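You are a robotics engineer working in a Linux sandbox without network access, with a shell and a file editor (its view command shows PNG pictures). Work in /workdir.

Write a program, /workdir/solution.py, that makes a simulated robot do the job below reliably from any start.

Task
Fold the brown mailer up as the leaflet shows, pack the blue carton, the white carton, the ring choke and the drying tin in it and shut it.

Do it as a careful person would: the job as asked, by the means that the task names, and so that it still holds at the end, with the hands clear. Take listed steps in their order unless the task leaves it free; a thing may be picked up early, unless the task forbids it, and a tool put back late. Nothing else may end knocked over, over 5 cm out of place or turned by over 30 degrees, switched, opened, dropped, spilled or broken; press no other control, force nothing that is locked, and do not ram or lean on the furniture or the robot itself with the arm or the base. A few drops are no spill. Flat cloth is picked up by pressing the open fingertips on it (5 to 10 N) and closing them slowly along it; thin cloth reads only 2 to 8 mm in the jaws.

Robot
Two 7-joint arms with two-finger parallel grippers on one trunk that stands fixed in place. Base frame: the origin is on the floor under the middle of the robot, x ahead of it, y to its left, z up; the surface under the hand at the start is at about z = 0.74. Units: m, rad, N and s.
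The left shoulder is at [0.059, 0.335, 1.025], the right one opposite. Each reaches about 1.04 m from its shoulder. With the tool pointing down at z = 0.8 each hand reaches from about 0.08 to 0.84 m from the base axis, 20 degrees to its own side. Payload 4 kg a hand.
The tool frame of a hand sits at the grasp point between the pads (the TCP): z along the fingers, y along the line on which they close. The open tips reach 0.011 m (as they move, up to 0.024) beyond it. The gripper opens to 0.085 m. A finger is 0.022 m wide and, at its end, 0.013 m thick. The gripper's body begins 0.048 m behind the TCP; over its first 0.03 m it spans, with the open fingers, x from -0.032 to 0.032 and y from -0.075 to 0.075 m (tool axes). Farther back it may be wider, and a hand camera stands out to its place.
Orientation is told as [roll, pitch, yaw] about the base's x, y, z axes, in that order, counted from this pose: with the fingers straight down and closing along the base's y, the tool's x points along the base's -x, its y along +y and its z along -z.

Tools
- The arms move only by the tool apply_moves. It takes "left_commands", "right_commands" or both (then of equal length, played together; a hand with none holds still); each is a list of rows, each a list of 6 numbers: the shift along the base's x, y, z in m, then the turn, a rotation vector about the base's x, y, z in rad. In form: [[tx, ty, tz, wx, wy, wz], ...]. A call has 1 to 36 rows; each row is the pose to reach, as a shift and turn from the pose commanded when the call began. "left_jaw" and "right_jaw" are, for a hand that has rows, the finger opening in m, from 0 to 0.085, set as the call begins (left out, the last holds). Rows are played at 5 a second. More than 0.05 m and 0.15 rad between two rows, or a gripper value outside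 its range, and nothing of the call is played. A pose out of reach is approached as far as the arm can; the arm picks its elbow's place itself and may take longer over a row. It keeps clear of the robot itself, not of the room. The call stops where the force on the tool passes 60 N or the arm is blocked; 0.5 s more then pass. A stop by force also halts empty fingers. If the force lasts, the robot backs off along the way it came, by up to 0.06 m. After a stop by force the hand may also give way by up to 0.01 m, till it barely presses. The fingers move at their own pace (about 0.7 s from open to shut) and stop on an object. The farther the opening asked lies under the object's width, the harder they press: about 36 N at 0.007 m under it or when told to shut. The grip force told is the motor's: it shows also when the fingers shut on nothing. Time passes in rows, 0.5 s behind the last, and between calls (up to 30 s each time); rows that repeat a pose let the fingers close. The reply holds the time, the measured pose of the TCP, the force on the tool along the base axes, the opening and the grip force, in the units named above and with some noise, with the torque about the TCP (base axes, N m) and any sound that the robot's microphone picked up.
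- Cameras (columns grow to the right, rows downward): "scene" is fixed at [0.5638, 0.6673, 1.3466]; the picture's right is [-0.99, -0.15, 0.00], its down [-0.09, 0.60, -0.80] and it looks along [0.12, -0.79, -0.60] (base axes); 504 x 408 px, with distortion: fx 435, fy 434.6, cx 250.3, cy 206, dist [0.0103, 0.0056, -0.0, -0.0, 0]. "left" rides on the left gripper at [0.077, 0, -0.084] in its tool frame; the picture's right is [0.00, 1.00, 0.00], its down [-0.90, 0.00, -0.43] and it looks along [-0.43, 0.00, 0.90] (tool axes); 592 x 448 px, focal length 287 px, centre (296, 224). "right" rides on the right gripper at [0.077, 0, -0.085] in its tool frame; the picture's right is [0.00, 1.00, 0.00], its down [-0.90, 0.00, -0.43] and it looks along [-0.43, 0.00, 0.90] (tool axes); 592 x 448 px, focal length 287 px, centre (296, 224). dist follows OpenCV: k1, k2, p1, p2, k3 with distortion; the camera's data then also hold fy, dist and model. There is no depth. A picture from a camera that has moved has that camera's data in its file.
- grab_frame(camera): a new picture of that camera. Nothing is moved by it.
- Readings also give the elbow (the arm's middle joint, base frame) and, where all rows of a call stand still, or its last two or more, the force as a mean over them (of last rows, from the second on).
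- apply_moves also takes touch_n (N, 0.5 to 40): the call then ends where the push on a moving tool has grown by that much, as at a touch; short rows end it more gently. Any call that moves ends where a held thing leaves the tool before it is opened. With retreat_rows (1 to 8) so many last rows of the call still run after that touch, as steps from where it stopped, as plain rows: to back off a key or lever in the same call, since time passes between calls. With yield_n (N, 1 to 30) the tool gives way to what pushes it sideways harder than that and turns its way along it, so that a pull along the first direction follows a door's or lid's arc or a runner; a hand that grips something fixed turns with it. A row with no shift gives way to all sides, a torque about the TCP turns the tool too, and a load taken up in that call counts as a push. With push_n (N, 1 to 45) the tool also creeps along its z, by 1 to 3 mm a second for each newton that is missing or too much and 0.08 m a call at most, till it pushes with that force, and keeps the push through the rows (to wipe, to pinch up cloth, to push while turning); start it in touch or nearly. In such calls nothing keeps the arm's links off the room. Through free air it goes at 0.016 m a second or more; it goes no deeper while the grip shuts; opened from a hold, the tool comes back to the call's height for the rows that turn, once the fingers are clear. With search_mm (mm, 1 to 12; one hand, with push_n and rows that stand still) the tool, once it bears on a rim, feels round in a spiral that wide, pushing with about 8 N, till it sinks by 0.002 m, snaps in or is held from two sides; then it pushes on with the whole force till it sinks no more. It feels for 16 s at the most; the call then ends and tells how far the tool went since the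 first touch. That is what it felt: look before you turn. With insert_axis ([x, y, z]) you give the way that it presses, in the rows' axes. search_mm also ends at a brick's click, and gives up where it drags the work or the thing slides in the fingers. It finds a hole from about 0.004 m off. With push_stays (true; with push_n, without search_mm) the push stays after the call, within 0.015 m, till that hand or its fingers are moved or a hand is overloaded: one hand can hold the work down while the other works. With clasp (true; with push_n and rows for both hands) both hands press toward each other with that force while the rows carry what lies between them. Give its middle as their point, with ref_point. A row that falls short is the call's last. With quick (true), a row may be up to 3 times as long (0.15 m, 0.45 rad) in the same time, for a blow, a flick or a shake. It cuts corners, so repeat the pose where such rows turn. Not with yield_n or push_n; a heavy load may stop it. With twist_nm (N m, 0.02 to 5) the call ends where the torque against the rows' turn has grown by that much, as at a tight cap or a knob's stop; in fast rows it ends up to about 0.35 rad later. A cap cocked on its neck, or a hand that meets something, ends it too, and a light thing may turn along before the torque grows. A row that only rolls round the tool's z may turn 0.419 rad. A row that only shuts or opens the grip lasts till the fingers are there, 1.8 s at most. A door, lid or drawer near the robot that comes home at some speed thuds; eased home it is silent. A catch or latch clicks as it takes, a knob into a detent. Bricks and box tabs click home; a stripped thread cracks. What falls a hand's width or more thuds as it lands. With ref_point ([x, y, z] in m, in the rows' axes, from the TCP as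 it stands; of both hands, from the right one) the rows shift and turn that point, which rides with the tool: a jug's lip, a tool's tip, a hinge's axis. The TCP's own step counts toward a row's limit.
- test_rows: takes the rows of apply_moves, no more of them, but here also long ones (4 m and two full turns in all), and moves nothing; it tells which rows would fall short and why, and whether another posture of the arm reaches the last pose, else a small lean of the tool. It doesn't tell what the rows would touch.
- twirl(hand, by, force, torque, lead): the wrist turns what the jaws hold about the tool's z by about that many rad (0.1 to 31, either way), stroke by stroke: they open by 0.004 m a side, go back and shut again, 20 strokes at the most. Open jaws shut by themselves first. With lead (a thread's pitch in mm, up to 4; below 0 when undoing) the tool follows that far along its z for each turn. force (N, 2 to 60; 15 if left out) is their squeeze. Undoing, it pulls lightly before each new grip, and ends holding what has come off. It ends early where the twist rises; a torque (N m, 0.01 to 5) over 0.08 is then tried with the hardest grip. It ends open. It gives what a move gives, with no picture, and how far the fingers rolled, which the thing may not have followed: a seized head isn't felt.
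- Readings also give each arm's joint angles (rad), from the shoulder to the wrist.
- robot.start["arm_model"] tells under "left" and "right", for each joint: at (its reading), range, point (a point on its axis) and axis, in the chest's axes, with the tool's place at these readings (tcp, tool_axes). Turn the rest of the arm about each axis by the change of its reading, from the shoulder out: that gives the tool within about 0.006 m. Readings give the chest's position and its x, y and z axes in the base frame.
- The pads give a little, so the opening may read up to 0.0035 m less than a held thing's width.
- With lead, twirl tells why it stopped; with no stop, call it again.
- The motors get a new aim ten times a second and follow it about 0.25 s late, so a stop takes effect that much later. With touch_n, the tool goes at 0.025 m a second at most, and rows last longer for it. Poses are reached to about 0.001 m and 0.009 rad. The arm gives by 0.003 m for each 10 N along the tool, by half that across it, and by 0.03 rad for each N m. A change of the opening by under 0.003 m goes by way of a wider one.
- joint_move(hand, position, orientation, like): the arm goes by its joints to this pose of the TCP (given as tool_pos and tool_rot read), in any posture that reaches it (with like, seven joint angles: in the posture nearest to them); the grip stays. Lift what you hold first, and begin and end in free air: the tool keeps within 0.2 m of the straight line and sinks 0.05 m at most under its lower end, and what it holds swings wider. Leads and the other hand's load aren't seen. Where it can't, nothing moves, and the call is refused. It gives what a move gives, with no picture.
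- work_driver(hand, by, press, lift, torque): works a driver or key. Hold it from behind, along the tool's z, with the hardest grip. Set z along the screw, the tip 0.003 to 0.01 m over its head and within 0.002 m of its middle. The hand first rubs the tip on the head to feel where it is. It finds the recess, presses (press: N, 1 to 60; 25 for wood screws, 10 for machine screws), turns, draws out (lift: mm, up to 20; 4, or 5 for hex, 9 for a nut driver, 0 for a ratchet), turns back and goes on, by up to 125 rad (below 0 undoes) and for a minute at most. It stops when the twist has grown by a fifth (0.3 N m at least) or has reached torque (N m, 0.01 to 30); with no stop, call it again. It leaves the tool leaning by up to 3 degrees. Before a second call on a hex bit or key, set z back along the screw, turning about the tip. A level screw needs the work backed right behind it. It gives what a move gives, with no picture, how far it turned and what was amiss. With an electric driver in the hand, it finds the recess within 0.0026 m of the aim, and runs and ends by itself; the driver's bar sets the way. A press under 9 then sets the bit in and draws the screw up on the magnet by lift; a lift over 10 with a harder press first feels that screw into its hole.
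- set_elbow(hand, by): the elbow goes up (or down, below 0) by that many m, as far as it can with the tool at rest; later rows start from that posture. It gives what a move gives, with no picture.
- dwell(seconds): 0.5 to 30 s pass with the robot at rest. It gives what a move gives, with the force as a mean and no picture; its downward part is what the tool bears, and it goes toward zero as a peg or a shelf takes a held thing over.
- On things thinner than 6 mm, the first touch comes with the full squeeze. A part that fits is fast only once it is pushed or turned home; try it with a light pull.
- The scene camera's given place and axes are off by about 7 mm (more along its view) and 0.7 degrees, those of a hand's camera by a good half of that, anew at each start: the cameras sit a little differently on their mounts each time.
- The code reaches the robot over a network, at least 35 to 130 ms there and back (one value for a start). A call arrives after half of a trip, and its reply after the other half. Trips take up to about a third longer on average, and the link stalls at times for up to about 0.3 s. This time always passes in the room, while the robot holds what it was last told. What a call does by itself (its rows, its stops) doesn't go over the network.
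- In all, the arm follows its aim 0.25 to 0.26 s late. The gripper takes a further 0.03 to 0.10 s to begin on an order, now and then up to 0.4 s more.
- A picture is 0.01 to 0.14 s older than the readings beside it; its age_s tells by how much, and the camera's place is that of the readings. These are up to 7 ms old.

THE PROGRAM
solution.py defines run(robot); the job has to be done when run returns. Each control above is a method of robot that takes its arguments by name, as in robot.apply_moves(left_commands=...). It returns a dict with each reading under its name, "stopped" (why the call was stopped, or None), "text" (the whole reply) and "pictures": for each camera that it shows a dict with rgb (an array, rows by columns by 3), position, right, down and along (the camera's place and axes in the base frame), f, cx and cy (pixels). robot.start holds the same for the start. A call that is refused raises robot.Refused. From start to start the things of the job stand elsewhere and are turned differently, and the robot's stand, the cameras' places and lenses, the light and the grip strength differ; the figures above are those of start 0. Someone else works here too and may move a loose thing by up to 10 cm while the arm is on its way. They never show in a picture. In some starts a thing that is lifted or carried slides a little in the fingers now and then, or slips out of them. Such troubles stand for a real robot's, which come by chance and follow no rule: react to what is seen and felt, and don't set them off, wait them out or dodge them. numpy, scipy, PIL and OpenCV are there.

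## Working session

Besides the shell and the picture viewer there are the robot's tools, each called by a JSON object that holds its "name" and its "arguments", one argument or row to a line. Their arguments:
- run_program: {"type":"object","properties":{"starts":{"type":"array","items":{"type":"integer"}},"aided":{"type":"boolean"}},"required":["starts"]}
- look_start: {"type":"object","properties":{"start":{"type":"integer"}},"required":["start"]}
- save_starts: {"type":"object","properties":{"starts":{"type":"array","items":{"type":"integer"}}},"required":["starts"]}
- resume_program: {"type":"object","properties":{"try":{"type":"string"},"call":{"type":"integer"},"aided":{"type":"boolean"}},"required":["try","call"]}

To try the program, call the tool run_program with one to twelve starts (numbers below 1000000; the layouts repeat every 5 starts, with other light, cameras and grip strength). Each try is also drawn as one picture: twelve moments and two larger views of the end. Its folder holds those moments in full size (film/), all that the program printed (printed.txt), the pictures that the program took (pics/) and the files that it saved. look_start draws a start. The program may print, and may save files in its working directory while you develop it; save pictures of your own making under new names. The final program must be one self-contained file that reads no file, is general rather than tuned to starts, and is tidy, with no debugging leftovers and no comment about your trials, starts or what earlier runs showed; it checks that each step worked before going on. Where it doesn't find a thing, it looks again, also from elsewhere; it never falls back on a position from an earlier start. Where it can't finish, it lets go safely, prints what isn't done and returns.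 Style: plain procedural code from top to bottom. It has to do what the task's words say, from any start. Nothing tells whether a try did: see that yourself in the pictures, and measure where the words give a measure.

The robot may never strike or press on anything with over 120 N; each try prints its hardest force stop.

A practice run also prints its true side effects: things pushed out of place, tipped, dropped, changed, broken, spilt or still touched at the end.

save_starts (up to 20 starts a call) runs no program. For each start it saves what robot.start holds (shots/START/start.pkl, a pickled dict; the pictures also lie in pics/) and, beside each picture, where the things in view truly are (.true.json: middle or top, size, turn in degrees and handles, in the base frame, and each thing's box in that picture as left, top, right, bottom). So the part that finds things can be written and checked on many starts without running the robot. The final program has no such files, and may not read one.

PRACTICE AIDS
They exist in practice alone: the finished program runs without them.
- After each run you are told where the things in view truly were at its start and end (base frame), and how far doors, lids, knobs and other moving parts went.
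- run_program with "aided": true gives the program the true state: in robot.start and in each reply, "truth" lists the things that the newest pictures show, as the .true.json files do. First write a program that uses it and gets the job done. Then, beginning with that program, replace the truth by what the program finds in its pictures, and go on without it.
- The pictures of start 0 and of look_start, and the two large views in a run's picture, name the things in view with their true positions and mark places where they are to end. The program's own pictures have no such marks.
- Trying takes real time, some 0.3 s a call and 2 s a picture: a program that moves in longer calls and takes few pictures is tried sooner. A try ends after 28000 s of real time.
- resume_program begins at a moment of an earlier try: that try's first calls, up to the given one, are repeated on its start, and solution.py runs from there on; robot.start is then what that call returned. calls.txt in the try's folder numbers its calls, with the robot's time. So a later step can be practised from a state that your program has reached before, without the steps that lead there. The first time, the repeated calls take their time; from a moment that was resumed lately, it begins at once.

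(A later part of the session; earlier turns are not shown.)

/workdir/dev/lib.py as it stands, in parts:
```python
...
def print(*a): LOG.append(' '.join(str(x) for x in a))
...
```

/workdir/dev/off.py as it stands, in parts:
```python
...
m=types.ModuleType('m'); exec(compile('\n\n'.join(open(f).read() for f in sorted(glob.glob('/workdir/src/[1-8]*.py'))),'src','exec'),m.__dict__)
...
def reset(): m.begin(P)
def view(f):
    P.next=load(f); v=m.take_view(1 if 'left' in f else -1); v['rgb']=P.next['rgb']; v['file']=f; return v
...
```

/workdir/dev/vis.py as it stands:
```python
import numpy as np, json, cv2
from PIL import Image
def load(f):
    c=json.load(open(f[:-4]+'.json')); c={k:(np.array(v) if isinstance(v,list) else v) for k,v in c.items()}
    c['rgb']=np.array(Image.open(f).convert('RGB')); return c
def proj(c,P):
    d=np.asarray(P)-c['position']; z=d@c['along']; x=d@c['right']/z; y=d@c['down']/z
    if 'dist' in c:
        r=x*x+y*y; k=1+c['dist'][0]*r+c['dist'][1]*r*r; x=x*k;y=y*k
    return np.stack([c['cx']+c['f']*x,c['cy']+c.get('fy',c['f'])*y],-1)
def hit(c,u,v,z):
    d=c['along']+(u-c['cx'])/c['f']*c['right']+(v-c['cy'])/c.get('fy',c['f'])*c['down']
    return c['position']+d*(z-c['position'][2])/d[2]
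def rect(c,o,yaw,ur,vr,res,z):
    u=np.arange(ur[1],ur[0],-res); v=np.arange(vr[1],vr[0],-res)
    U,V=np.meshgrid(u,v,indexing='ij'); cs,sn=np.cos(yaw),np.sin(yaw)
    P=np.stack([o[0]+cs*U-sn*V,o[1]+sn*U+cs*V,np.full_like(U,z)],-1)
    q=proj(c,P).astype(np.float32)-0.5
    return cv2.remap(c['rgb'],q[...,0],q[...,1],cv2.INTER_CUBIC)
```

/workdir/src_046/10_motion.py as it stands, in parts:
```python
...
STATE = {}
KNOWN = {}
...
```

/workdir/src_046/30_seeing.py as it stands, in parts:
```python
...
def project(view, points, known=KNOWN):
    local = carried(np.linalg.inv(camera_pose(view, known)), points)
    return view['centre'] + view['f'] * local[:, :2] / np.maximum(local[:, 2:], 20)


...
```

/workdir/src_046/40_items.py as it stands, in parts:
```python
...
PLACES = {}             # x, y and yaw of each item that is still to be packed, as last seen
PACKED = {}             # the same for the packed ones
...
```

```bash
cd /workdir && cat src/20_mailer.py src/80_job.py && sed -n 95,112p src/40_items.py && cat dev/x12.py dev/x10.py dev/un.py
```

```text
# -------------------------------------------------------------- the mailer
# KNOWN holds the mailer's place, the angles of its creases (0 is flat), the table's
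# height and the errors of the hand cameras' mounts, all as last measured.

LID = 114.5             # from the lid's crease to the tuck's crease
FRONT_HINGE = (-59, 0, 1.5)
BACK_HINGE = (59, 0, 1.5)
ENDS = {-1: 'front', 1: 'back'}
CREASES = ['front wall', 'back wall', 'lid', 'tuck'] + [
    f'{hand} {part}' for hand in HAND.values()
    for part in ('front ear', 'back ear', 'outer wall', 'wall top', 'inner wall', 'wing')]


def mailer_frame(known=KNOWN):
    return shift(known['x'], known['y'], known['table']) @ turn('z', known['yaw'])


# A panel's frame lies on its crease: x runs across the panel, y along the crease and z into the box.

def wall_frame(end, angle):
    return turn('z', 90 - 90 * end) @ shift(59, 0, 1.5) @ turn('y', -angle)


def ear_frame(end, side, wall, angle):
    return wall_frame(end, wall) @ turn('z', 90 * side * end) @ shift(95, 0, 0) @ turn('y', -angle)


def side_frame(side, angle):
    return turn('z', 90 * side) @ shift(98.4, 0, 1.5) @ turn('y', -angle)


def lid_frame(angle, wall=89):
    return wall_frame(1, wall) @ shift(57.5, 0, 0) @ turn('y', -angle)


def wing_frame(side, angle, lid):
    return lid @ turn('z', 90 * side) @ shift(87, 0, 0) @ turn('y', -angle)


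def mailer_panels(known):
    """The corners of each panel of the 3 mm card, in the base frame."""
    def both(*half):
        return [(x, y * sign) for x, y in half for sign in (1, -1)]

    lid = lid_frame(known['lid'], known['back wall'])
    panels = [(shift(0, 0, 1.5), both((-59, 98.4), (59, 98.4))),
              (wall_frame(-1, known['front wall']), both((0, 95), (58, 95))),
              (wall_frame(1, known['back wall']), both((0, 95), (57.5, 95))),
              (lid, both((0, 87), (LID, 87))),
              (lid @ shift(LID, 0, 0) @ turn('y', -known['tuck']), both((0, 82.5), (34, 82.5), (46, 76), (52.5, 64)))]
    for side, hand in HAND.items():
        outer = side_frame(side, known[f'{hand} outer wall'])
        top = outer @ shift(57.9, 0, 0) @ turn('y', -known[f'{hand} wall top'])
        inner = top @ shift(6.7, 0, 0) @ turn('y', -known[f'{hand} inner wall'])
        wing = (0, 1.5), (18, 9.5), (28.5, 19.5), (41, 36.5), (49, 50.5), (49, 90.5), (0, 108)
        panels += [(outer, both((0, 60.5), (57.9, 60.5))), (top, both((0, 58), (6.7, 56.5))),
                   (inner, both((0, 56.5), (56.8, 53))),
                   (wing_frame(side, known[f'{hand} wing'], lid), [(x, -side * y) for x, y in wing])]
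        for end, name in ENDS.items():
            ear = (0, 3), (54, 3), (55, 39.7), (30, 54), (0, 56)
            frame = ear_frame(end, side, known[f'{name} wall'], known[f'{hand} {name} ear'])
            panels.append((frame, [(x, -side * end * y) for x, y in ear]))
    place = mailer_frame(known)
    return [carried(place @ frame, [(x, y, z) for x, y in outline for z in (-1.5, 1.5)]) for frame, outline in panels]
# ----------------------------------------------------------------- the job

def begin(robot):
    STATE.update(robot=robot, reply=robot.start, clicks=0, last=1, mat={}, rolled=set(), locked=set())
    STATE['aim'] = {side: measured(side) for side in HAND}
    KNOWN.update(dict.fromkeys(CREASES + [(side, name) for side in HAND for name in MOUNT_ERRORS], 0.0))
    KNOWN.update(x=600.0, y=0.0, yaw=0.0, table=740.0)
    PLACES.clear()
    PACKED.clear()
    SHAPES.update(SIZES)


def survey():
    """Find the blank, measure the cameras' mounts and the table against it, and find the items."""
    for side in HAND:
        take_posture(side, survey_pose(side), SURVEY_POSTURE)
    views = views_from(survey_pose, jaw=85)
    if not search_mailer(views) and not search_mailer(views_from(far_pose)):
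        raise Trouble('the blank is nowhere to be seen')
    views += views_from(watch_pose, WATCH_POSTURE)
    near = views_from(lambda side: mailer_frame() @ tips((90, side * 130, 125), side, back=10, spin=180))
    move_both({side: [watch_pose(side)] for side in HAND})
    mounts = {(side, name): size for side in HAND for name, size in MOUNT_ERRORS.items()}
    known = fit_mailer(views + near, KNOWN, {'table': 20, **mounts}, (8, 8, 4, 4, 2, 2))
    if misfit(views + near, known) > 0.15:
        raise Trouble('the views of the blank do not agree')
    KNOWN.update(known)
    KNOWN['edge'] = find_edge(views)
    find_items(sight_items(views, SIZES))


def look_around(expected):
    """Measure the mailer, and note any loose item that shows somewhere new."""
    views = look_at_mailer(expected)
    sight_items(views, list(PLACES), 0.8)


def let_go():
    """Open the fingers and draw the hands back from whatever they touch; the one that holds the work goes last."""
    STATE['aim'] = {side: measured(side) for side in HAND}
    for side in STATE['last'], -STATE['last']:
        pose = STATE['aim'][side]
        if pose[2, 3] < KNOWN['table'] + 280 and not np.allclose(pose, watch_pose(side), atol=20):
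            move({side: [pose]}, jaws={side: min(gap(side) + 30, 85)}, rest=3)
            move({side: [pose @ shift(0, 0, -80)]}, step=12)
            move({side: way_out(side, STATE['aim'][side], 150, [220])}, step=25)
            take_posture(side, watch_pose(side), WATCH_POSTURE)


def list_steps():
    """The steps in order: name, function, argument, and for each crease its angle afterwards and the least that will do."""
    steps = [('fold up the back wall', fold_back_wall, (), {'back wall': (77, 68), 'lid': (1, -90)}),
             ('fold up the front wall', fold_front_wall, (), {'front wall': (73, 64)})]
    for side, hand in HAND.items():
        steps.append((f'fold in the {hand} ears', fold_ears, [side], {f'{hand} front ear': EAR, f'{hand} back ear': EAR}))
    for side, hand in reversed(HAND.items()):
        steps.append((f'raise the {hand} wall', crease_side, [side],
                      {f'{hand} outer wall': (45, 28), f'{hand} wall top': (3, -90), f'{hand} inner wall': (1, -90)}))
        steps.append((f'lock the {hand} wall', lock_side, [side],
                      {f'{hand} outer wall': (89.5, 80), f'{hand} wall top': (92, 0), f'{hand} inner wall': (88, 0),
                       f'{hand} front ear': (89.5, 0), f'{hand} back ear': (89.5, 0), 'front wall': (88, 0), 'back wall': (88, 0)}))
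    steps += [(f'pack the {name}', pack_item, [name], {}) for name in SIZES]
    steps += [(f'fold in the {hand} wing', fold_wing, [side], {f'{hand} wing': (88, 80)}) for side, hand in reversed(HAND.items())]
    return steps + [('shut the lid', shut_lid, (), {'lid': (90, 84), 'tuck': (89, 60)})]


def do_step(action, arguments, creases, again):
    expected = {name: usual for name, (usual, _) in creases.items()}
    if again:
        let_go()
        look_around(expected)
        find_items(list(PLACES))
    if action not in (pack_item, fold_wing, shut_lid):
        clear_space()
    action(*arguments)
    look_around(expected)
    for name, (_, least) in creases.items():
        if KNOWN[name] < least:
            raise Trouble(f'the {name} stands at {KNOWN[name]:.0f} degrees')
    if action is lock_side:
        KNOWN.update(expected)
        STATE['locked'].update(name for name in expected if name.startswith(('left', 'right')))


def run(robot):
    begin(robot)
    steps = [('find the things', survey, (), None)] + list_steps()
    for number, (name, action, arguments, creases) in enumerate(steps):
        for attempt in range(8 if action is pack_item else 5):
            try:
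                if creases is None:
                    action()
                else:
                    do_step(action, arguments, creases, attempt)
                break
            except Trouble as trouble:
                print(f'Trying to {name}: {trouble}.')
        else:
            with contextlib.suppress(Trouble):
                let_go()
            print('Not done:', ', '.join(step[0] for step in steps[number:]) + '.')
            return
    print('The mailer is folded, packed and shut.')
    part = np.array(part) + (0, 0, item_frame((*on_plane(view, middle, 20)[:2], 0))[2, 3] - KNOWN['table'])
    x, y, _ = on_plane(view, middle, part[:, 2].mean())
    place = min(((x, y, yaw) for yaw in range(0, 180, 15)), key=mismatch)
    if not (0 < x - KNOWN['edge'] < 475 and abs(y) < 520 and mismatch(place) < 0.5):
        return 0, place
    fit = minimize(mismatch, place, (), 'Nelder-Mead', options={'initial_simplex': place + 4 * np.eye(4, 3), 'xatol': 0.2, 'fatol': 0.002})
    return 1 - fit.fun, tuple(fit.x)


def spot_item(view, name):
    """The likeliest sighting of an item in a view: how well it matches, the item's place and its shape."""
    others = [place[:2] for other, place in {**PLACES, **PACKED}.items() if other != name]
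    outlines = {colour: patches(view, colour) for colour in {guise[0] for guise in guises(name)}}
    found = [(0, None, None)]
    for colour, part, shape, handicap in guises(name):
        for outline in outlines[colour]:
            match, place = match_patch(view, outline, part)
            if not handicap or all(math.dist(place[:2], other) > 22 for other in others):
# deliberate drops, to try the recoveries
CARRIES = {}; RNG = []; P_STAND, P_OUT, P_IN = 0.45, 0.45, 0.5
def where(name):
    snap('scene'); t = TR.get(name)
    if not t: return 'not shown'
    return f"{np.round(carried(np.linalg.inv(mailer_frame()), 1000 * np.array(t['centre']))).astype(int).tolist()} yaw {t['yaw']} tilt {t['tilt']}"
_deliver = deliver
def deliver(name, side, width, goal):
    if not RNG: RNG.append(np.random.default_rng(int(abs(KNOWN['x'] * 1e4))))
    rng = RNG[0]; box = mailer_frame(); local = lambda pose: carried(np.linalg.inv(box) @ pose, (0, 0, 22))
    if not in_box(goal[:3, 3]): return _deliver(name, side, width, goal)
    n = CARRIES[name] = CARRIES.get(name, 0) + 1; r = rng.random()
    if n == 1 and r < P_STAND + 0.3 * (name == 'drying tin'):
        lean = BERTHS[name][2]; up = SIZES[name][0]
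        spot = min(((600, side * 230), (690, side * 200), (560, side * 200)), key=lambda s: -min([math.dist(s, p[:2]) for o, p in PLACES.items() if o != name] + [110]))
        pose = flat_pose(*spot, 0) @ turn('z', side * rng.uniform(115, 150)) @ shift(0, 0, up / 2) @ turn('y', 62 + lean) @ shift(0, 0, -10) @ tips((0, 0, 8), side, back=lean, opening=width)
        move({side: route(side, pose, 70)}, step=25); move({side: [pose]}, step=4, touch_n=6); set_jaw(side, width + 10); rise(side, 90)
        print('DROP stand', name, where(name)); raise Trouble('(stood)')
    if (n == 1 and r < P_STAND + P_OUT) or (n == 2 and r < P_IN):
        v = rng.uniform(98, 150) if n == 1 else rng.uniform(25, 102)
        rows = rows_along({side: route(side, goal, 43)}, 3)[side]; far = int(np.argmax([side * local(p)[1] for p in rows]))
        k = next((i for i in range(far, len(rows)) if side * local(rows[i])[1] <= v), len(rows) - 1)
        move({side: rows[4:k:5] + [rows[k]]}, step=25)
        tilt = rng.uniform(-35, 35) * (n == 1 and rng.random() < 0.6)
        go(side, rows[k] @ shift(0, 0, 10) @ turn('x', side * abs(tilt) * -1) @ shift(0, 0, -10))
        move({side: [rows[k]]}, jaws={side: width + 12}, rest=1)
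        move({side: [rows[-1]]}, jaws={side: width - 10}, step=25)
        print(f'DROP at v={v:.0f} tilt {tilt:.0f}', name, where(name)); raise Trouble('(dropped)')
    return _deliver(name, side, width, goal)
_pack = pack_item
def pack_item(name):
    _pack(name); print('PACKED', name, np.round(carried(np.linalg.inv(mailer_frame()), (*PACKED[name][:2], 0))[:2]).tolist(), round(PACKED[name][2]), SHAPES[name], 'true', where(name))

import json as _json
NAMES = {'front wall': 'FW', 'back wall': 'BW', 'lid': 'L', 'tuck': 'TF'}
for _h in ('left', 'right'):
    for _p, _s in (('front ear', 'FE'), ('back ear', 'BE'), ('outer wall', 'OW'), ('wall top', 'WT'), ('inner wall', 'IW'), ('wing', 'LW')): NAMES[f'{_h} {_p}'] = _h[0].upper() + _s
RECORD = []; STEPS = []; FRESH = {}; LASTP = {}
_take_view = take_view
def take_view(side):
    v = _take_view(side); FRESH.update(TR)
    RECORD.append(dict(call=STATE['robot'].n, side=side, truth=dict(TR), known={str(k): float(x) for k, x in KNOWN.items()}, places={k: list(map(float, p)) for k, p in PLACES.items()}, packed={k: list(map(float, p)) for k, p in PACKED.items()}, mat={k: list(map(float, p)) for k, p in STATE['mat'].items()}))
    if 'DRY' not in globals(): _json.dump(RECORD, open('record.json', 'w'))
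    return v
_look = look_at_mailer
def look_at_mailer(expected):
    FRESH.clear(); V = _look(expected); t = FRESH.get('brown mailer')
    e = np.round([KNOWN['x'] - t['centre'][0] * 1000, KNOWN['y'] - t['centre'][1] * 1000, KNOWN['yaw'] - t['yaw'] - 90], 1) if t else ''
    print(f"LOOK [{STATE['robot'].n}] {STATE['reply']['time']:.0f}s q={misfit(V, KNOWN):.2f} ({KNOWN['x']:.0f},{KNOWN['y']:.0f},{KNOWN['yaw']:.1f}) {e}", ' '.join(f"{s}={KNOWN[n]:.0f}" + (f"({FRESH[s]['now']:.0f})" if s in FRESH else '') for n, s in NAMES.items() if n in expected or (n in ('front wall', 'back wall') and KNOWN[n]) or (s in FRESH and abs(FRESH[s]['now'] - KNOWN[n]) > 9)))
    STATE['B'] = mailer_frame()
    return V
_spot = spot_item
def spot_item(view, name):
    match, place, shape = _spot(view, name)
    if match > 0.55:
        t = FRESH.get(name); e = np.round([place[0] - t['centre'][0] * 1000, place[1] - t['centre'][1] * 1000, ((place[2] - t['yaw'] + 90) % 180 - 90) * ('carton' in name)], 1) if t else ''
        print(f"  see [{STATE['robot'].n}] {name} {match:.2f} {np.round(place).astype(int).tolist()} {'' if shape == SIZES[name] else shape} {e}", *([f"tilt {t['tilt']} z {t['foot_top_z']}"] if t and (t['tilt'] or t['foot_top_z'][0] > 0.745) else []))
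    return match, place, shape
_survey = survey
def survey():
    _survey(); print('SURVEY', {k: round(float(KNOWN[k]), 1) for k in ('x', 'y', 'yaw', 'table', 'edge')})
_do = do_step
def do_step(action, arguments, creases, again):
    STEPS.append(dict(call=STATE['robot'].n, name=action.__name__, args=list(arguments), again=again, state=repr(({k: float(x) for k, x in KNOWN.items()}, {k: tuple(map(float, p)) for k, p in PLACES.items()}, {k: tuple(map(float, p)) for k, p in PACKED.items()}, {k: list(map(float, p)) for k, p in STATE['mat'].items()}, STATE['locked']))))
    if 'DRY' not in globals(): _json.dump(STEPS, open('steps.json', 'w'))
    print(f"STEP [{STATE['robot'].n}] {action.__name__} {arguments} {again}"); _do(action, arguments, creases, again)
"""offline replay of the looks of an unaided run"""
from off import *
def survey(d):
    reset(); fs=sorted(f for f in glob.glob(d+'/pics/*.png') if '000_' not in f)
    V=[view(f) for f in fs[:6]]; m.search_mailer(V[:2])
    mounts={(side,name):size for side in m.HAND for name,size in m.MOUNT_ERRORS.items()}
    m.KNOWN.update(m.fit_mailer(V,m.KNOWN,{'table':20,**mounts},(8,8,4,4,2,2))); m.KNOWN['edge']=m.find_edge(V[:4])
    print({k:round(float(m.KNOWN[k]),1) for k in ('x','y','yaw','table','edge')}); return fs
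def look(d,n,expected,show=True):
    fs=sorted(f for f in glob.glob(d+'/pics/*.png') if int(os.path.basename(f)[:3])>=n)[:2]
    V=[view(f) for f in fs]; k=m.measure_mailer(V,expected); m.KNOWN.update(k)
    print(n,f'{m.misfit(V,k):.2f}',{a:round(float(k[a]),1) for a in ['x','y','yaw']+m.CREASES if k[a]}); return V
```

```bash
cd /workdir && cat src/30_seeing.py; ls runs/052_start66 runs/052_start66/* | head -40; cat dev/off.py dev/ed.py
```

```text
# ------------------------------------------------------------------ seeing

SURVEY_POSTURE = [-0.49, 0.29, -0.84, 1.58, 0.35, 1.08, 2.72]
WATCH_POSTURE = [-0.53, 0.73, -0.48, 1.51, -0.42, 1.11, 1.93]
MOUNT_ERRORS = {'right': 3, 'down': 3, 'along': 6, 'pitch': 0.4, 'pan': 0.4, 'roll': 0.4}


def take_view(side):
    """A picture of a hand's camera, as warmth (red against blue) and light, both relative to the mat."""
    picture = order('grab_frame', camera=HAND[side])['pictures'][HAND[side]]
    pose = shift(*1000 * np.array(picture['position']))
    pose[:3, :3] = np.column_stack([picture['right'], picture['down'], picture['along']])
    colour = np.log(cv2.GaussianBlur(np.float32(picture['rgb']), (0, 0), 0.7) + 4)
    view = {'side': side, 'pose': pose, 'f': picture['f'], 'centre': np.array([picture['cx'], picture['cy']]) - 0.5}
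    warmth, light = colour[..., 0] - colour[..., 2], colour.mean(axis=2)
    if side not in STATE['mat']:
        grid = [(x, side * y, KNOWN['table']) for x in range(510, 800, 10) for y in range(150, 500, 10)]
        on_table = sampled(np.dstack([warmth, light]), project(view, np.array(grid)))
        on_table = on_table[on_table[:, 1] > np.nanpercentile(on_table[:, 1], 80) - 0.5]
        STATE['mat'][side] = np.median(on_table[on_table[:, 0] < np.percentile(on_table[:, 0], 15) + 0.1], axis=0)
    view['warmth'], view['light'] = warmth - STATE['mat'][side][0], light - STATE['mat'][side][1]
    view['card'] = card_mask(view)
    return view


def camera_pose(view, known=KNOWN):
    right, down, along, pitch, pan, roll = (known[view['side'], name] for name in MOUNT_ERRORS)
    return view['pose'] @ shift(right, down, along) @ turn('x', pitch) @ turn('y', pan) @ turn('z', roll)


def project(view, points, known=KNOWN):
    local = carried(np.linalg.inv(camera_pose(view, known)), points)
    return view['centre'] + view['f'] * local[:, :2] / np.maximum(local[:, 2:], 20)


def sampled(image, pixels):
    """The image's values at the pixels; NaN outside it."""
    pixels = np.float32(pixels)[None]
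    return cv2.remap(np.float32(image), pixels[..., 0], pixels[..., 1], cv2.INTER_NEAREST, borderValue=(np.nan,) * 4)[0]


def silhouette(view, solids, known=KNOWN):
    """The part of the picture that these convex solids cover."""
    image = np.zeros(view['light'].shape, np.uint8)
    pixels = np.int32(np.round(16 * project(view, np.vstack(solids), known)))
    for corners in np.split(pixels, np.cumsum([len(solid) for solid in solids])[:-1]):
        cv2.fillConvexPoly(image, cv2.convexHull(corners), 1, shift=4)
    return image


def fit_solids(views, masks, solids_of, guess, spread, scales):
    """Adjust the numbers named in spread till the solids cover, in each view, what its mask shows.

    A mask is 1 on the thing, 0 beside it and NaN where something may hide it.  spread tells how
    far each number may be from the guess; scales are the sizes of blur, from coarse to fine.
    """
    def errors(values):
        known = {**guess, **dict(zip(spread, values))}
        solids = solids_of(known)
        return [np.nan_to_num(silhouette(view, solids, known) - mask) for view, mask in zip(views, masks)]

    def blurred(values, scale):
        small = [cv2.resize(e, None, fx=1 / scale, fy=1 / scale, interpolation=cv2.INTER_AREA) for e in errors(values)]
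        return np.concatenate([cv2.GaussianBlur(image, (0, 0), 1).ravel() for image in small])

    start, width = np.array([guess[name] for name in spread], float), np.array(list(spread.values()), float)
    values = start.copy()
    for scale in scales:
        error = blurred(values, scale)
        probes = np.minimum(width / 2, scale / 2)
        slope = np.column_stack([blurred(values + probe, scale) - blurred(values - probe, scale) for probe in np.diag(probes)]) / (2 * probes)
        weighted = slope.T * (4 / (1 + (error / 0.3) ** 2))
        values -= np.linalg.solve(weighted @ slope + np.diag(width ** -2), weighted @ error + (values - start) / width ** 2)
    return {**guess, **dict(zip(spread, values))}


def card_mask(view):
    mask = np.clip((view['warmth'] - 0.2) / 0.25, 0, 1)
    fingers = view['light'] < -1
    fingers[:250] &= view['warmth'][:250] < 0.4
    mask[cv2.dilate(cv2.morphologyEx(np.uint8(fingers), cv2.MORPH_OPEN, np.ones((5, 5))), np.ones((11, 11))) > 0] = np.nan
    return mask


def watch_pose(side):
    """From here a hand's camera sees the whole mailer, and the hand is clear of it."""
    return mailer_frame() @ tips((10, side * 240, 175), side, out=40, spin=90)


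def survey_pose(side):
    """From here a hand's camera sees its half of the table."""
    return flat_pose(545, side * 270, 0) @ tips((0, 0, 310), side, back=18)


def far_pose(side):
    """From here a hand's camera looks down on the far part of the table."""
    return flat_pose(730, side * 280, 0) @ tips((0, 0, 210), side, back=25, spin=180)


def views_from(pose_of, posture=None, jaw=None):
    """A view from each hand at pose_of(side), with the arms' joints near this posture."""
    why = move({side: [pose_of(side)] for side in HAND}, jaws=jaw and dict.fromkeys(HAND, jaw), rest=2)
    for side in HAND:
        if posture and (why or np.abs(reading(side, 'joint angles') - posture).max() > 0.35):
            take_posture(side, pose_of(side), posture)
            wait(0.5)
    return [take_view(side) for side in HAND]


def misfit(views, known):
    """Which part of the pixels along the mailer's outline, as known, disagrees with the views."""
    errors = []
    for view in views:
        model = silhouette(view, mailer_panels(known), known)
        outline = cv2.morphologyEx(model, cv2.MORPH_GRADIENT, np.ones((17, 17))) > 0
        errors += [np.abs(model - view['card'])[outline & np.isfinite(view['card'])]]
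    errors = np.concatenate(errors)
    return errors.mean() if len(errors) > 2000 else 1


def wrong_pixels(views, known):
    return sum(np.nansum(np.abs(silhouette(view, mailer_panels(known), known) - view['card'])) for view in views)


def fit_mailer(views, guess, spread, scales=(16, 16, 8, 8, 4, 4, 2, 2)):
    masks = [view['card'] for view in views]
    return fit_solids(views, masks, mailer_panels, guess, {'x': 40, 'y': 40, 'yaw': 20, **spread}, scales)


def search_mailer(views):
    """Find the mailer in these views, starting from one rough guess after another; tell whether it was found."""
    for x, y, yaw in [(0, 0, 0), (0, 0, 30), (0, 0, -30), (90, 0, 0), (0, 90, 0), (0, -90, 0), (0, 0, 60), (0, 0, -60)]:
        guess = {**KNOWN, 'x': KNOWN['x'] + x, 'y': KNOWN['y'] + y, 'yaw': KNOWN['yaw'] + yaw}
        found = fit_mailer(views, guess, {'x': 100, 'y': 100, 'yaw': 40}, (48, 48, 48, 32, 32, 32, 16, 16, 8, 8, 4))
        if misfit(views, found) < 0.3 and 470 < found['x'] < 800 and abs(found['y']) < 250:
            KNOWN.update(found)
            return True
    return False


def measure_mailer(views, expected):
    """Fit the mailer to the views.  A crease that was just folded may stand at any angle up to the expected one."""
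    spread = {name: 8 if name in expected or name.endswith(('front wall', 'back wall')) else 3
              for name in CREASES if name in expected or (KNOWN[name] and name not in STATE['locked'])}
    known = fit_mailer(views, {**KNOWN, **expected}, {}, (16, 8, 4))
    groups = [tuple(expected)] if 'tuck' in expected else [(name,) for name in expected]
    for _ in range(2):
        for names in groups:
            angles = itertools.product(*(range(0, int(expected[name]) + 1, 10) for name in names))
            trials = [known] + [{**known, **dict(zip(names, values))} for values in angles]
            known = min(trials, key=lambda trial: wrong_pixels(views, trial) + 300 * (trial is not known))
        known = fit_mailer(views, known, spread)
    return known


def look_at_mailer(expected):
    """Measure where the mailer lies and how its creases stand; look from higher up if it is not where it was."""
    for _ in range(3):
        views = views_from(watch_pose, WATCH_POSTURE)
        known = measure_mailer(views, expected)
        if misfit(views, known) < 0.2:
            KNOWN.update(known)
            return views
        KNOWN.update({name: known[name] for name in expected})
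        search_mailer(views_from(survey_pose, SURVEY_POSTURE))
    raise Trouble('the mailer cannot be made out')


def find_edge(views):
    """Where the mat ends toward the robot: there the warmth of the room gives way to that of the mat."""
    xs = np.arange(400, 560, 0.5)
    edges = []
    for view in views:
        lines = np.array([sampled(view['warmth'], project(view, [(x, view['side'] * y, KNOWN['table']) for x in xs])) for y in range(60, 400, 6)])
        profile = np.ma.median(np.ma.masked_where(~(lines < 0.4), lines), axis=0).filled(np.nan)
        edges.append(xs[4 + np.nan_to_num(profile[:-8] - profile[8:]).argmax()])
    return np.median(edges) - 2
runs/052_start66/calls.txt
runs/052_start66/film.png
runs/052_start66/log.txt
runs/052_start66/printed.txt
runs/052_start66/record.json
runs/052_start66/solution.py
runs/052_start66/steps.json

runs/052_start66:
calls.txt
film
film.png
log.txt
pics
printed.txt
record.json
solution.py
steps.json

runs/052_start66/film:
00_0s.png
01_46s.png
02_100s.png
03_160s.png
04_233s.png
05_360s.png
06_505s.png
07_741s.png
08_839s.png
09_936s.png
10_1131s.png
11_1257s.png

runs/052_start66/pics:
000_left.json
000_left.png
000_right.json
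000_right.png
000_scene.json
000_scene.png
"""helpers for offline vision tests"""
import sys, json, time, numpy as np, cv2, pickle, glob, os
sys.path.insert(0,'/workdir'); sys.path.insert(0,'/workdir/dev')
import types
m=types.ModuleType('m'); exec(compile('\n\n'.join(open(f).read() for f in sorted(glob.glob('/workdir/src/[1-8]*.py'))),'src','exec'),m.__dict__)
from vis import load
class Player:
    def __init__(s): s.start=pickle.load(open('/workdir/shots/0/start.pkl','rb')); s.next=None
    def grab_frame(s,camera): return {'pictures':{camera:s.next}}
P=Player()
def reset(): m.begin(P)
def view(f):
    P.next=load(f); v=m.take_view(1 if 'left' in f else -1); v['rgb']=P.next['rgb']; v['file']=f; return v
def overlay(views,solids,known=None,masks=None,out='/workdir/pics/a.png',cols=3,scale=1):
    ims=[]
    for i,v in enumerate(views):
        im=v['rgb'].copy(); S=m.silhouette(v,solids[i] if isinstance(solids,tuple) else solids,known[i] if isinstance(known,tuple) else known or m.KNOWN)
        if masks is not None: im[np.isnan(masks[i])]=im[np.isnan(masks[i])]//2+np.uint8([0,0,90])
        cs,_=cv2.findContours(S,cv2.RETR_LIST,cv2.CHAIN_APPROX_NONE); cv2.drawContours(im,cs,-1,(255,0,0),1); ims.append(im[::-1,::-1])
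    while len(ims)%cols: ims.append(ims[0]*0)
    im=np.vstack([np.hstack(ims[i:i+cols]) for i in range(0,len(ims),cols)])
    cv2.imwrite(out,cv2.resize(im,None,fx=scale,fy=scale,interpolation=cv2.INTER_AREA)[...,::-1])
def edit(f,*pairs):
    s=open(f).read()
    for a,b in pairs:
        assert s.count(a)>=1,(f,a)
        s=s.replace(a,b)
    open(f,'w').write(s)
def replace_def(f,name,text):
    import re
    s=open(f).read(); a=s.index(f'def {name}('); m=re.search(r'\n\n\n\S',s[a:]); b=a+m.start()+1 if m else len(s)
    open(f,'w').write(s[:a]+text.strip('\n')+'\n'+s[b:] if text else s[:a]+s[b+2:])
```

```bash
cd /workdir && for s in 68 72 73; do echo == $s; grep -n -A14 'DROP stand ring' runs/052_start$s/log.txt | cut -c1-170 | head -24; done; ls runs/052_start68/pics/*.png | tail -42 | xargs -n1 basename | tr '\n' ' '; cat dev/it4.py
```

```text
== 68
172:DROP stand ring choke [42, 229, 19] yaw 61.0 tilt 95
173-Trying to pack the ring choke: (stood).
174-STEP [368] pack_item ['ring choke'] 1
175-LOOK [375] 874s q=0.07 (552,4,0.7) [-0.8 -0.3 -0.3] FW=88 BW=90
176-  see [378] ring choke 0.84 [591, 232, 58] (40, 20, 40) [-0.1 -0.5 -0. ] tilt 95 z [0.73, 0.788]
177-  see [378] drying tin 0.84 [774, -231, 93]  [ 1.6 -0.2 -0. ]
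178-  see [381] ring choke 0.58 [588, 234, 44] (40, 20, 40) [-3.  1. -0.] tilt 95 z [0.73, 0.788]
179-Trying to pack the ring choke: the ring choke does not lie as it did.
180-STEP [381] pack_item ['ring choke'] 2
181-LOOK [388] 901s q=0.07 (553,5,0.9) [-0.4  0.7 -0.1] FW=88 BW=90
182-  see [391] ring choke 0.83 [591, 232, 56] (40, 20, 40) [ 0.1 -0.7 -0. ] tilt 95 z [0.73, 0.788]
183-  see [391] drying tin 0.88 [773, -231, 101]  [ 1.3  0.4 -0. ]
184-  see [394] ring choke 0.58 [587, 234, 43] (40, 20, 40) [-3.5  1.  -0. ] tilt 95 z [0.73, 0.788]
185-Trying to pack the ring choke: the ring choke does not lie as it did.
186-STEP [394] pack_item ['ring choke'] 3
== 72
139:DROP stand ring choke [27, 233, 20] yaw 39.0 tilt 96
140-Trying to pack the ring choke: (stood).
141-STEP [305] pack_item ['ring choke'] 1
142-LOOK [312] 686s q=0.06 (561,5,-0.5) [-0.   0.6  0.5] FW=87 BW=89
143-  see [315] ring choke 0.80 [592, 239, 38] (40, 20, 40) [ 1.8  1.7 -0. ] tilt 96 z [0.738, 0.78]
144-  see [315] ring choke 0.56 [550, 42, 0]  [ -39.6 -195.    -0. ] tilt 96 z [0.738, 0.78]
145-  see [315] drying tin 0.82 [734, -298, 84]  [ 3.1 -1.2 -0. ]
146-Trying to pack the ring choke: the ring choke does not lie as it did.
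147-STEP [318] pack_item ['ring choke'] 2
148-LOOK [325] 712s q=0.07 (561,4,-0.6) [0.1 0.3 0.4] FW=87 BW=89
149-  see [328] ring choke 0.81 [591, 238, 38] (40, 20, 40) [ 1.4  1.5 -0. ] tilt 96 z [0.738, 0.78]
150-  see [328] ring choke 0.60 [551, 41, 32]  [ -39.  -196.1   -0. ] tilt 96 z [0.738, 0.78]
151-  see [328] drying tin 0.55 [588, 236, 27]  [-143.5  532.6   -0. ]
152-  see [328] drying tin 0.89 [735, -299, 90]  [ 3.8 -1.8 -0. ]
153-Trying to pack the ring choke: the ring choke does not lie as it did.
== 73
177:DROP stand ring choke [35, 235, 18] yaw 43.0 tilt 95
178-Trying to pack the ring choke: (stood).
179-STEP [374] pack_item ['ring choke'] 1
180-LOOK [381] 837s q=0.06 (551,1,-1.7) [-0.2  0.3 -0.7] FW=88 BW=89
181-  see [384] ring choke 0.85 [591, 235, 41] (40, 20, 40) [-2.1 -0.3 -0. ] tilt 95 z [0.73, 0.788]
182-  see [384] drying tin 0.62 [918, 517, -1]  [146.1 748.    0. ]
183-  see [384] drying tin 0.87 [773, -230, 99]  [ 0.5  0.8 -0. ]
184-  see [387] ring choke 0.56 [590, 238, 55] (40, 20, 40) [-2.6  3.2  0. ] tilt 95 z [0.73, 0.788]
185-Trying to pack the ring choke: the ring choke does not lie as it did.
186-STEP [387] pack_item ['ring choke'] 2
187-LOOK [394] 863s q=0.06 (551,2,-1.6) [-0.2  0.8 -0.6] FW=88 BW=90
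188-  see [394] ring choke 0.59 [549, 37, 48]  [ -44.  -198.3    0. ] tilt 95 z [0.73, 0.788]
189-  see [397] ring choke 0.85 [592, 235, 41] (40, 20, 40) [-1.5  0.3 -0. ] tilt 95 z [0.73, 0.788]
190-  see [397] drying tin 0.88 [773, -230, 100]  [ 0.6  1.3 -0. ]
191-  see [400] ring choke 0.59 [591, 238, 53] (40, 20, 40) [-2.1  3.1  0. ] tilt 95 z [0.73, 0.788]
383_left.png 397_left.png 399_scene.png 401_left.png 402_right.png 404_left.png 412_scene.png 418_left.png 419_right.png 421_left.png 422_right.png 425_left.png 431_left.png 432_right.png 434_left.png 435_right.png 439_left.png 445_left.png 446_right.png 448_left.png 449_right.png 452_left.png 458_left.png 459_right.png 462_left.png 463_right.png 466_left.png 472_left.png 473_right.png 475_left.png 476_right.png 479_left.png 485_left.png 486_right.png 489_left.png 490_right.png 493_left.png 499_left.png 500_right.png 502_left.png 503_right.png 506_left.png """it4.py: all guises on the tumbled-item pictures"""
import sys; sys.path.insert(0,'/workdir/dev')
from un import *
from multiprocessing import Pool
N=list(m.SIZES)
T={62:{0:[(539,-330,36),(541,331,56),(653,288,20),(655,-290,20)],1:[(539,-330,22),(541,331,22),(653,288,20),(655,-290,20)]},
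   63:{0:[(538,-331,36),(655,291,22),(542,328,40),(655,-289,20)],1:[(537,-332,22),(655,291,22),(544,330,20),(655,-289,20)]},
   64:{0:[(541,-330,22),(662,287,36),(539,332,40),(654,-289,20)],1:[(541,-330,22),(668,286,22),(540,332,20),(654,-289,20)]},
   65:{0:[(540,-330,56),(656,290,36),(540,329,40),(655,-289,20)],1:[(540,-330,22),(656,290,22),(540,329,20),(655,-289,20)]}}
def job(k):
    out=[]; fs=survey(f'runs/051_start{k}')
    for st,F in enumerate((fs[-40:-20],fs[-20:])):
        R={n:[] for n in N}
        m.PLACES.update({n:(*t[:2],0) for n,t in zip(N,T[k][st])})
        for f in F[:18]:
            v=view(f)
            for n,t in zip(N,T[k][st]):
                q,p,sh=m.spot_item(v,n)
                if q>0.55:
                    e=np.hypot(p[0]-t[0],p[1]-t[1]); R[n].append(f"{q*100:.0f}"+('' if sh[2]==t[2] else f'!h{sh[2]}')+(f'(e{e:.0f})' if e>4 else ''))
        out+=[f'{k}.{st} {n[:5]} h{t[2]}: '+' '.join(R[n]) for n,t in zip(N,T[k][st])]
    return '\n'.join(out)
print('\n'.join(Pool(4).map(job,T)))
```

```bash
cd /workdir && cat > dev/rec.py <<'E'
"""rec.py: views of a logged run with the state that the program had"""
from off import *
def entries(d):
    R=json.load(open(d+'/record.json')); fs=sorted(f for f in glob.glob(d+'/pics/*.png') if '000_' not in f and 'scene' not in f)
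    assert len(fs)==len(R),(len(fs),len(R))
    return list(zip(R,fs))
def restore(e,f):
    reset()
    m.KNOWN.update({(eval(k) if k.startswith('(') else k):x for k,x in e['known'].items()})
    m.PLACES.update({k:tuple(p) for k,p in e['places'].items()}); m.PACKED.update({k:tuple(p) for k,p in e['packed'].items()})
    m.STATE['mat']={int(k):np.array(p) for k,p in e['mat'].items()}
    return view(f)
def crop(v,centre,half=60,zoom=3):
    u,w=np.int32(m.project(v,np.array([centre]))[0]); im=cv2.copyMakeBorder(v['rgb'],300,300,300,300,0)
    u=min(max(u,-200),790)+300; w=min(max(w,-200),640)+300
    return cv2.resize(im[w-half:w+half,u-half:u+half],None,fx=zoom,fy=zoom,interpolation=cv2.INTER_CUBIC)
def sheet(ims,cols,out='/workdir/pics/a.png'):
    ims=list(ims)
    while len(ims)%cols: ims.append(ims[0]*0)
    cv2.imwrite(out,np.vstack([np.hstack(ims[i:i+cols]) for i in range(0,len(ims),cols)])[...,::-1])
E
cat > /tmp/a.py <<'E'
import sys; sys.path.insert(0,'/workdir/dev')
from rec import *
ims=[]
for s,name,calls in ((68,'ring choke',(381,)),(72,'ring choke',(318,)),(73,'ring choke',(387,))):
    for e,f in entries(f'runs/052_start{s}'):
        if e['call'] in calls:
            v=restore(e,f); t=e['truth'].get(name); print(s,e['call'],f,t)
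            ims.append(crop(v,1000*np.array(t['centre']),70,3))
sheet(ims,3)
E
python3 /tmp/a.py; grep -n -A40 'DROP stand drying' runs/052_start66/log.txt | cut -c1-150 | grep -v LOOK | head -50;  grep -n -A25 'DROP stand drying' runs/052_start71/log.txt | cut -c1-150 | grep -v LOOK | head -20
```

```text
68 381 runs/052_start68/pics/425_left.png {'name': 'ring choke', 'centre': [0.591, 0.233, 0.759], 'size': [0.04, 0.04, 0.02], 'yaw': 61.0, 'tilt': 95, 'foot_top_z': [0.73, 0.788]}
72 318 runs/052_start72/pics/359_left.png {'name': 'ring choke', 'centre': [0.59, 0.237, 0.759], 'size': [0.04, 0.04, 0.02], 'yaw': 39.0, 'tilt': 96, 'foot_top_z': [0.738, 0.78]}
73 387 runs/052_start73/pics/430_left.png {'name': 'ring choke', 'centre': [0.593, 0.235, 0.759], 'size': [0.04, 0.04, 0.02], 'yaw': 43.0, 'tilt': 95, 'foot_top_z': [0.73, 0.788]}
225:DROP stand drying tin [41, -233, 17] yaw 134.0 tilt 90
226-Trying to pack the drying tin: (stood).
227-STEP [463] pack_item ['drying tin'] 1
229-  see [473] drying tin 0.80 [603, -231, 144] (34, 20, 34) [3.2 2.  0. ] tilt 90 z [0.733, 0.78]
230-  see [476] drying tin 0.73 [598, -235, 17]  [-2.2 -2.4  0. ] tilt 90 z [0.733, 0.78]
231-Trying to pack the drying tin: the drying tin does not lie as it did.
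232-STEP [476] pack_item ['drying tin'] 2
234-  see [486] drying tin 0.81 [603, -231, 131] (34, 20, 34) [ 2.8  1.8 -0. ] tilt 90 z [0.733, 0.78]
235-  see [489] drying tin 0.76 [606, -232, 143] (34, 20, 34) [5.9 0.8 0. ] tilt 90 z [0.733, 0.78]
236-Trying to pack the drying tin: the drying tin does not lie as it did.
237-STEP [489] pack_item ['drying tin'] 3
239-  see [499] drying tin 0.83 [602, -232, 135] (34, 20, 34) [2.2 1.5 0. ] tilt 90 z [0.733, 0.78]
240-  see [502] drying tin 0.72 [598, -236, 33]  [-2.1 -2.7  0. ] tilt 90 z [0.733, 0.78]
241-Trying to pack the drying tin: the drying tin does not lie as it did.
242-STEP [502] pack_item ['drying tin'] 4
244-  see [512] drying tin 0.83 [603, -231, 135] (34, 20, 34) [2.8 2.2 0. ] tilt 90 z [0.733, 0.78]
245-  see [515] drying tin 0.84 [604, -233, 133] (34, 20, 34) [ 3.6 -0.1 -0. ] tilt 90 z [0.733, 0.78]
246-Trying to pack the drying tin: the drying tin does not lie as it did.
247-STEP [515] pack_item ['drying tin'] 5
249-  see [525] drying tin 0.81 [603, -232, 130] (34, 20, 34) [ 3.   1.2 -0. ] tilt 90 z [0.733, 0.78]
250-  see [528] drying tin 0.75 [597, -236, 129] (34, 20, 34) [-3.1 -3.1 -0. ] tilt 90 z [0.733, 0.78]
251-[531] 1154s picked drying tin | r [36, -235, 7] F[0.3, -0.4, 0.0] w33.3 e-0.27 | BW=88.4 LOW=89.5 LWT=92.8 RBE=89.5 RIW=86.2 ROW=89.5 RWT=93.1 M[5
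252-   !532 apply_moves stopped in row 12 (right hand): the arm was blocked (upper arm on something outside); the commanded pose is now the measured o
253-   !532 apply_moves [0.3099, -0.6276, 1.193]
254-   !533 set_elbow stopped (right hand): the arm was blocked (upper arm on something outside); the commanded pose is now the measured one right han
255-   !533 set_elbow [0.3086, -0.6271, 1.1873]
256-   !534 apply_moves  the right upper arm leant on something, up to 22 N: 
257-   !535 apply_moves stopped in row 10 (right hand): the force on the tool changed by as much as was asked; the commanded pose now lies on the row'
258-[535] 1164s down | r [39, -240, 9] F[0.0, 0.6, 0.0] w33.3 e-0.27 | BW=88.4 LOW=89.5 LWT=92.8 RBE=89.5 RIW=86.2 ROW=89.5 RWT=93.1 M[559, -1, 741] y
259-Trying to pack the drying tin: the drying tin did not get to its place.
260-STEP [537] pack_item ['drying tin'] 6
262-  see [547] drying tin 0.78 [604, -235, 137] (34, 20, 34) [2.2 2.7 0. ] tilt 90 z [0.733, 0.78]
263-  see [550] drying tin 0.78 [599, -240, 127] (34, 20, 34) [-2.5 -1.9 -0. ] tilt 90 z [0.733, 0.78]
264-[553] 1198s picked drying tin | r [40, -239, 7] F[0.2, 0.1, 0.0] w33.4 e-0.27 | BW=88.4 LOW=89.5 LWT=92.8 RBE=89.5 RIW=86.2 ROW=89.5 RWT=93.1 M[55
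265-   !554 apply_moves stopped in row 12 (right hand): the arm was blocked (upper arm on something outside); the commanded pose is now the measured o
215:DROP stand drying tin [43, -224, 16] yaw 125.0 tilt 90
216-Trying to pack the drying tin: (stood).
217-STEP [458] pack_item ['drying tin'] 1
219-  see [468] drying tin 0.73 [606, -224, 142] (34, 20, 34) [3.1 4.2 0. ] tilt 90 z [0.733, 0.78]
220-   !472 apply_moves [0.3017, -0.5215, 1.3127]
221-   !478 set_elbow  right hand out of reach, approached as far as the arm can: row 1
222-   !478 set_elbow [0.3113, -0.4621, 1.336]
223-Trying to pack the drying tin: the drying tin is nowhere to be seen.
224-STEP [479] pack_item ['drying tin'] 2
226-  see [485] drying tin 0.75 [605, -226, 16]  [2.2 2.4 0. ] tilt 90 z [0.733, 0.78]
227-  see [488] drying tin 0.71 [609, -227, 138] (34, 20, 34) [5.9 1.3 0. ] tilt 90 z [0.733, 0.78]
228-Trying to pack the drying tin: the drying tin does not lie as it did.
229-STEP [488] pack_item ['drying tin'] 3
231-  see [498] drying tin 0.75 [605, -225, 47]  [ 2.1  2.8 -0. ] tilt 90 z [0.733, 0.78]
232-Trying to pack the drying tin: the drying tin is nowhere to be seen.
233-STEP [510] pack_item ['drying tin'] 4
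235-  see [516] drying tin 0.75 [606, -225, 136] (34, 20, 34) [2.5 3.4 0. ] tilt 90 z [0.733, 0.78]
236-   !520 apply_moves [0.3041, -0.5576, 1.2884]
237-Trying to pack the drying tin: the drying tin is nowhere to be seen.
238-STEP [528] pack_item ['drying tin'] 5
```

View /workdir/pics/a.png

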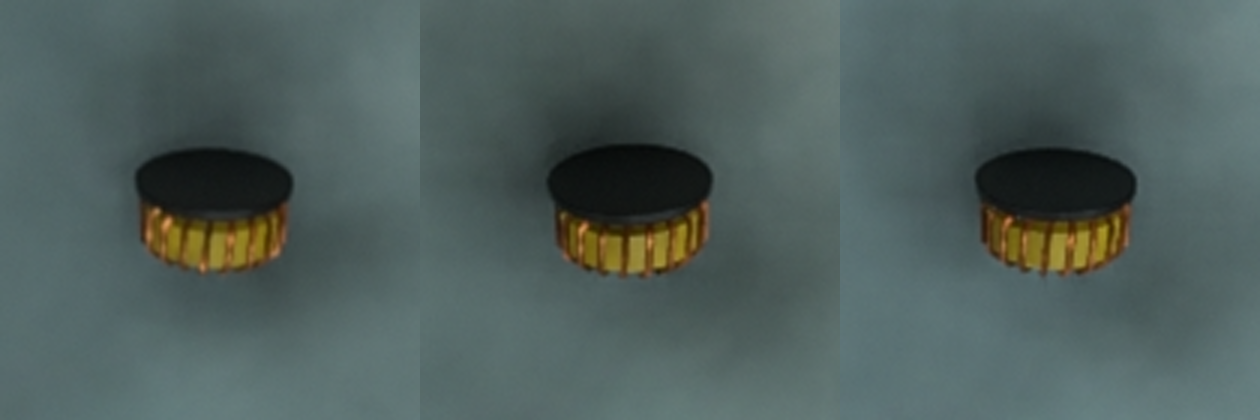

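```bash
cd /workdir && cat > /tmp/a.py <<'E'
import sys; sys.path.insert(0,'/workdir/dev')
from rec import *
ims=[]; ws=[]
for s,name,calls in ((66,'drying tin',(470,473,476,489,528)),(71,'drying tin',(465,468,485,488,498)),):
    for e,f in entries(f'runs/052_start{s}'):
        if e['call'] in calls and e['side']==-1:
            v=restore(e,f); t=e['truth'].get(name); print(s,e['call'],f,t and t['centre'])
            if not t: continue
            c=1000*np.array(t['centre']); ims.append(crop(v,c,40,3))
            v['rgb']=cv2.applyColorMap(np.uint8(np.clip((v['warmth']+0.1)/0.5,0,1)*255),cv2.COLORMAP_JET)[...,::-1].copy(); ws.append(crop(v,c,40,3))
n=len(ims); sheet(ims[:5]+ws[:5]+ims[5:]+[ims[0]*0]*(10-n)+ws[5:],5)
E
python3 /tmp/a.py
```

```text
66 470 runs/052_start66/pics/517_right.png [0.6, -0.233, 0.757]
66 473 runs/052_start66/pics/520_right.png [0.6, -0.233, 0.757]
66 476 runs/052_start66/pics/523_right.png [0.6, -0.233, 0.757]
66 489 runs/052_start66/pics/536_right.png [0.6, -0.233, 0.757]
66 528 runs/052_start66/pics/577_right.png [0.6, -0.233, 0.757]
71 465 runs/052_start71/pics/511_right.png [0.603, -0.228, 0.757]
71 468 runs/052_start71/pics/514_right.png [0.603, -0.228, 0.757]
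71 485 runs/052_start71/pics/532_right.png [0.603, -0.228, 0.757]
71 488 runs/052_start71/pics/535_right.png [0.603, -0.228, 0.757]
71 498 runs/052_start71/pics/545_right.png [0.603, -0.228, 0.757]
```

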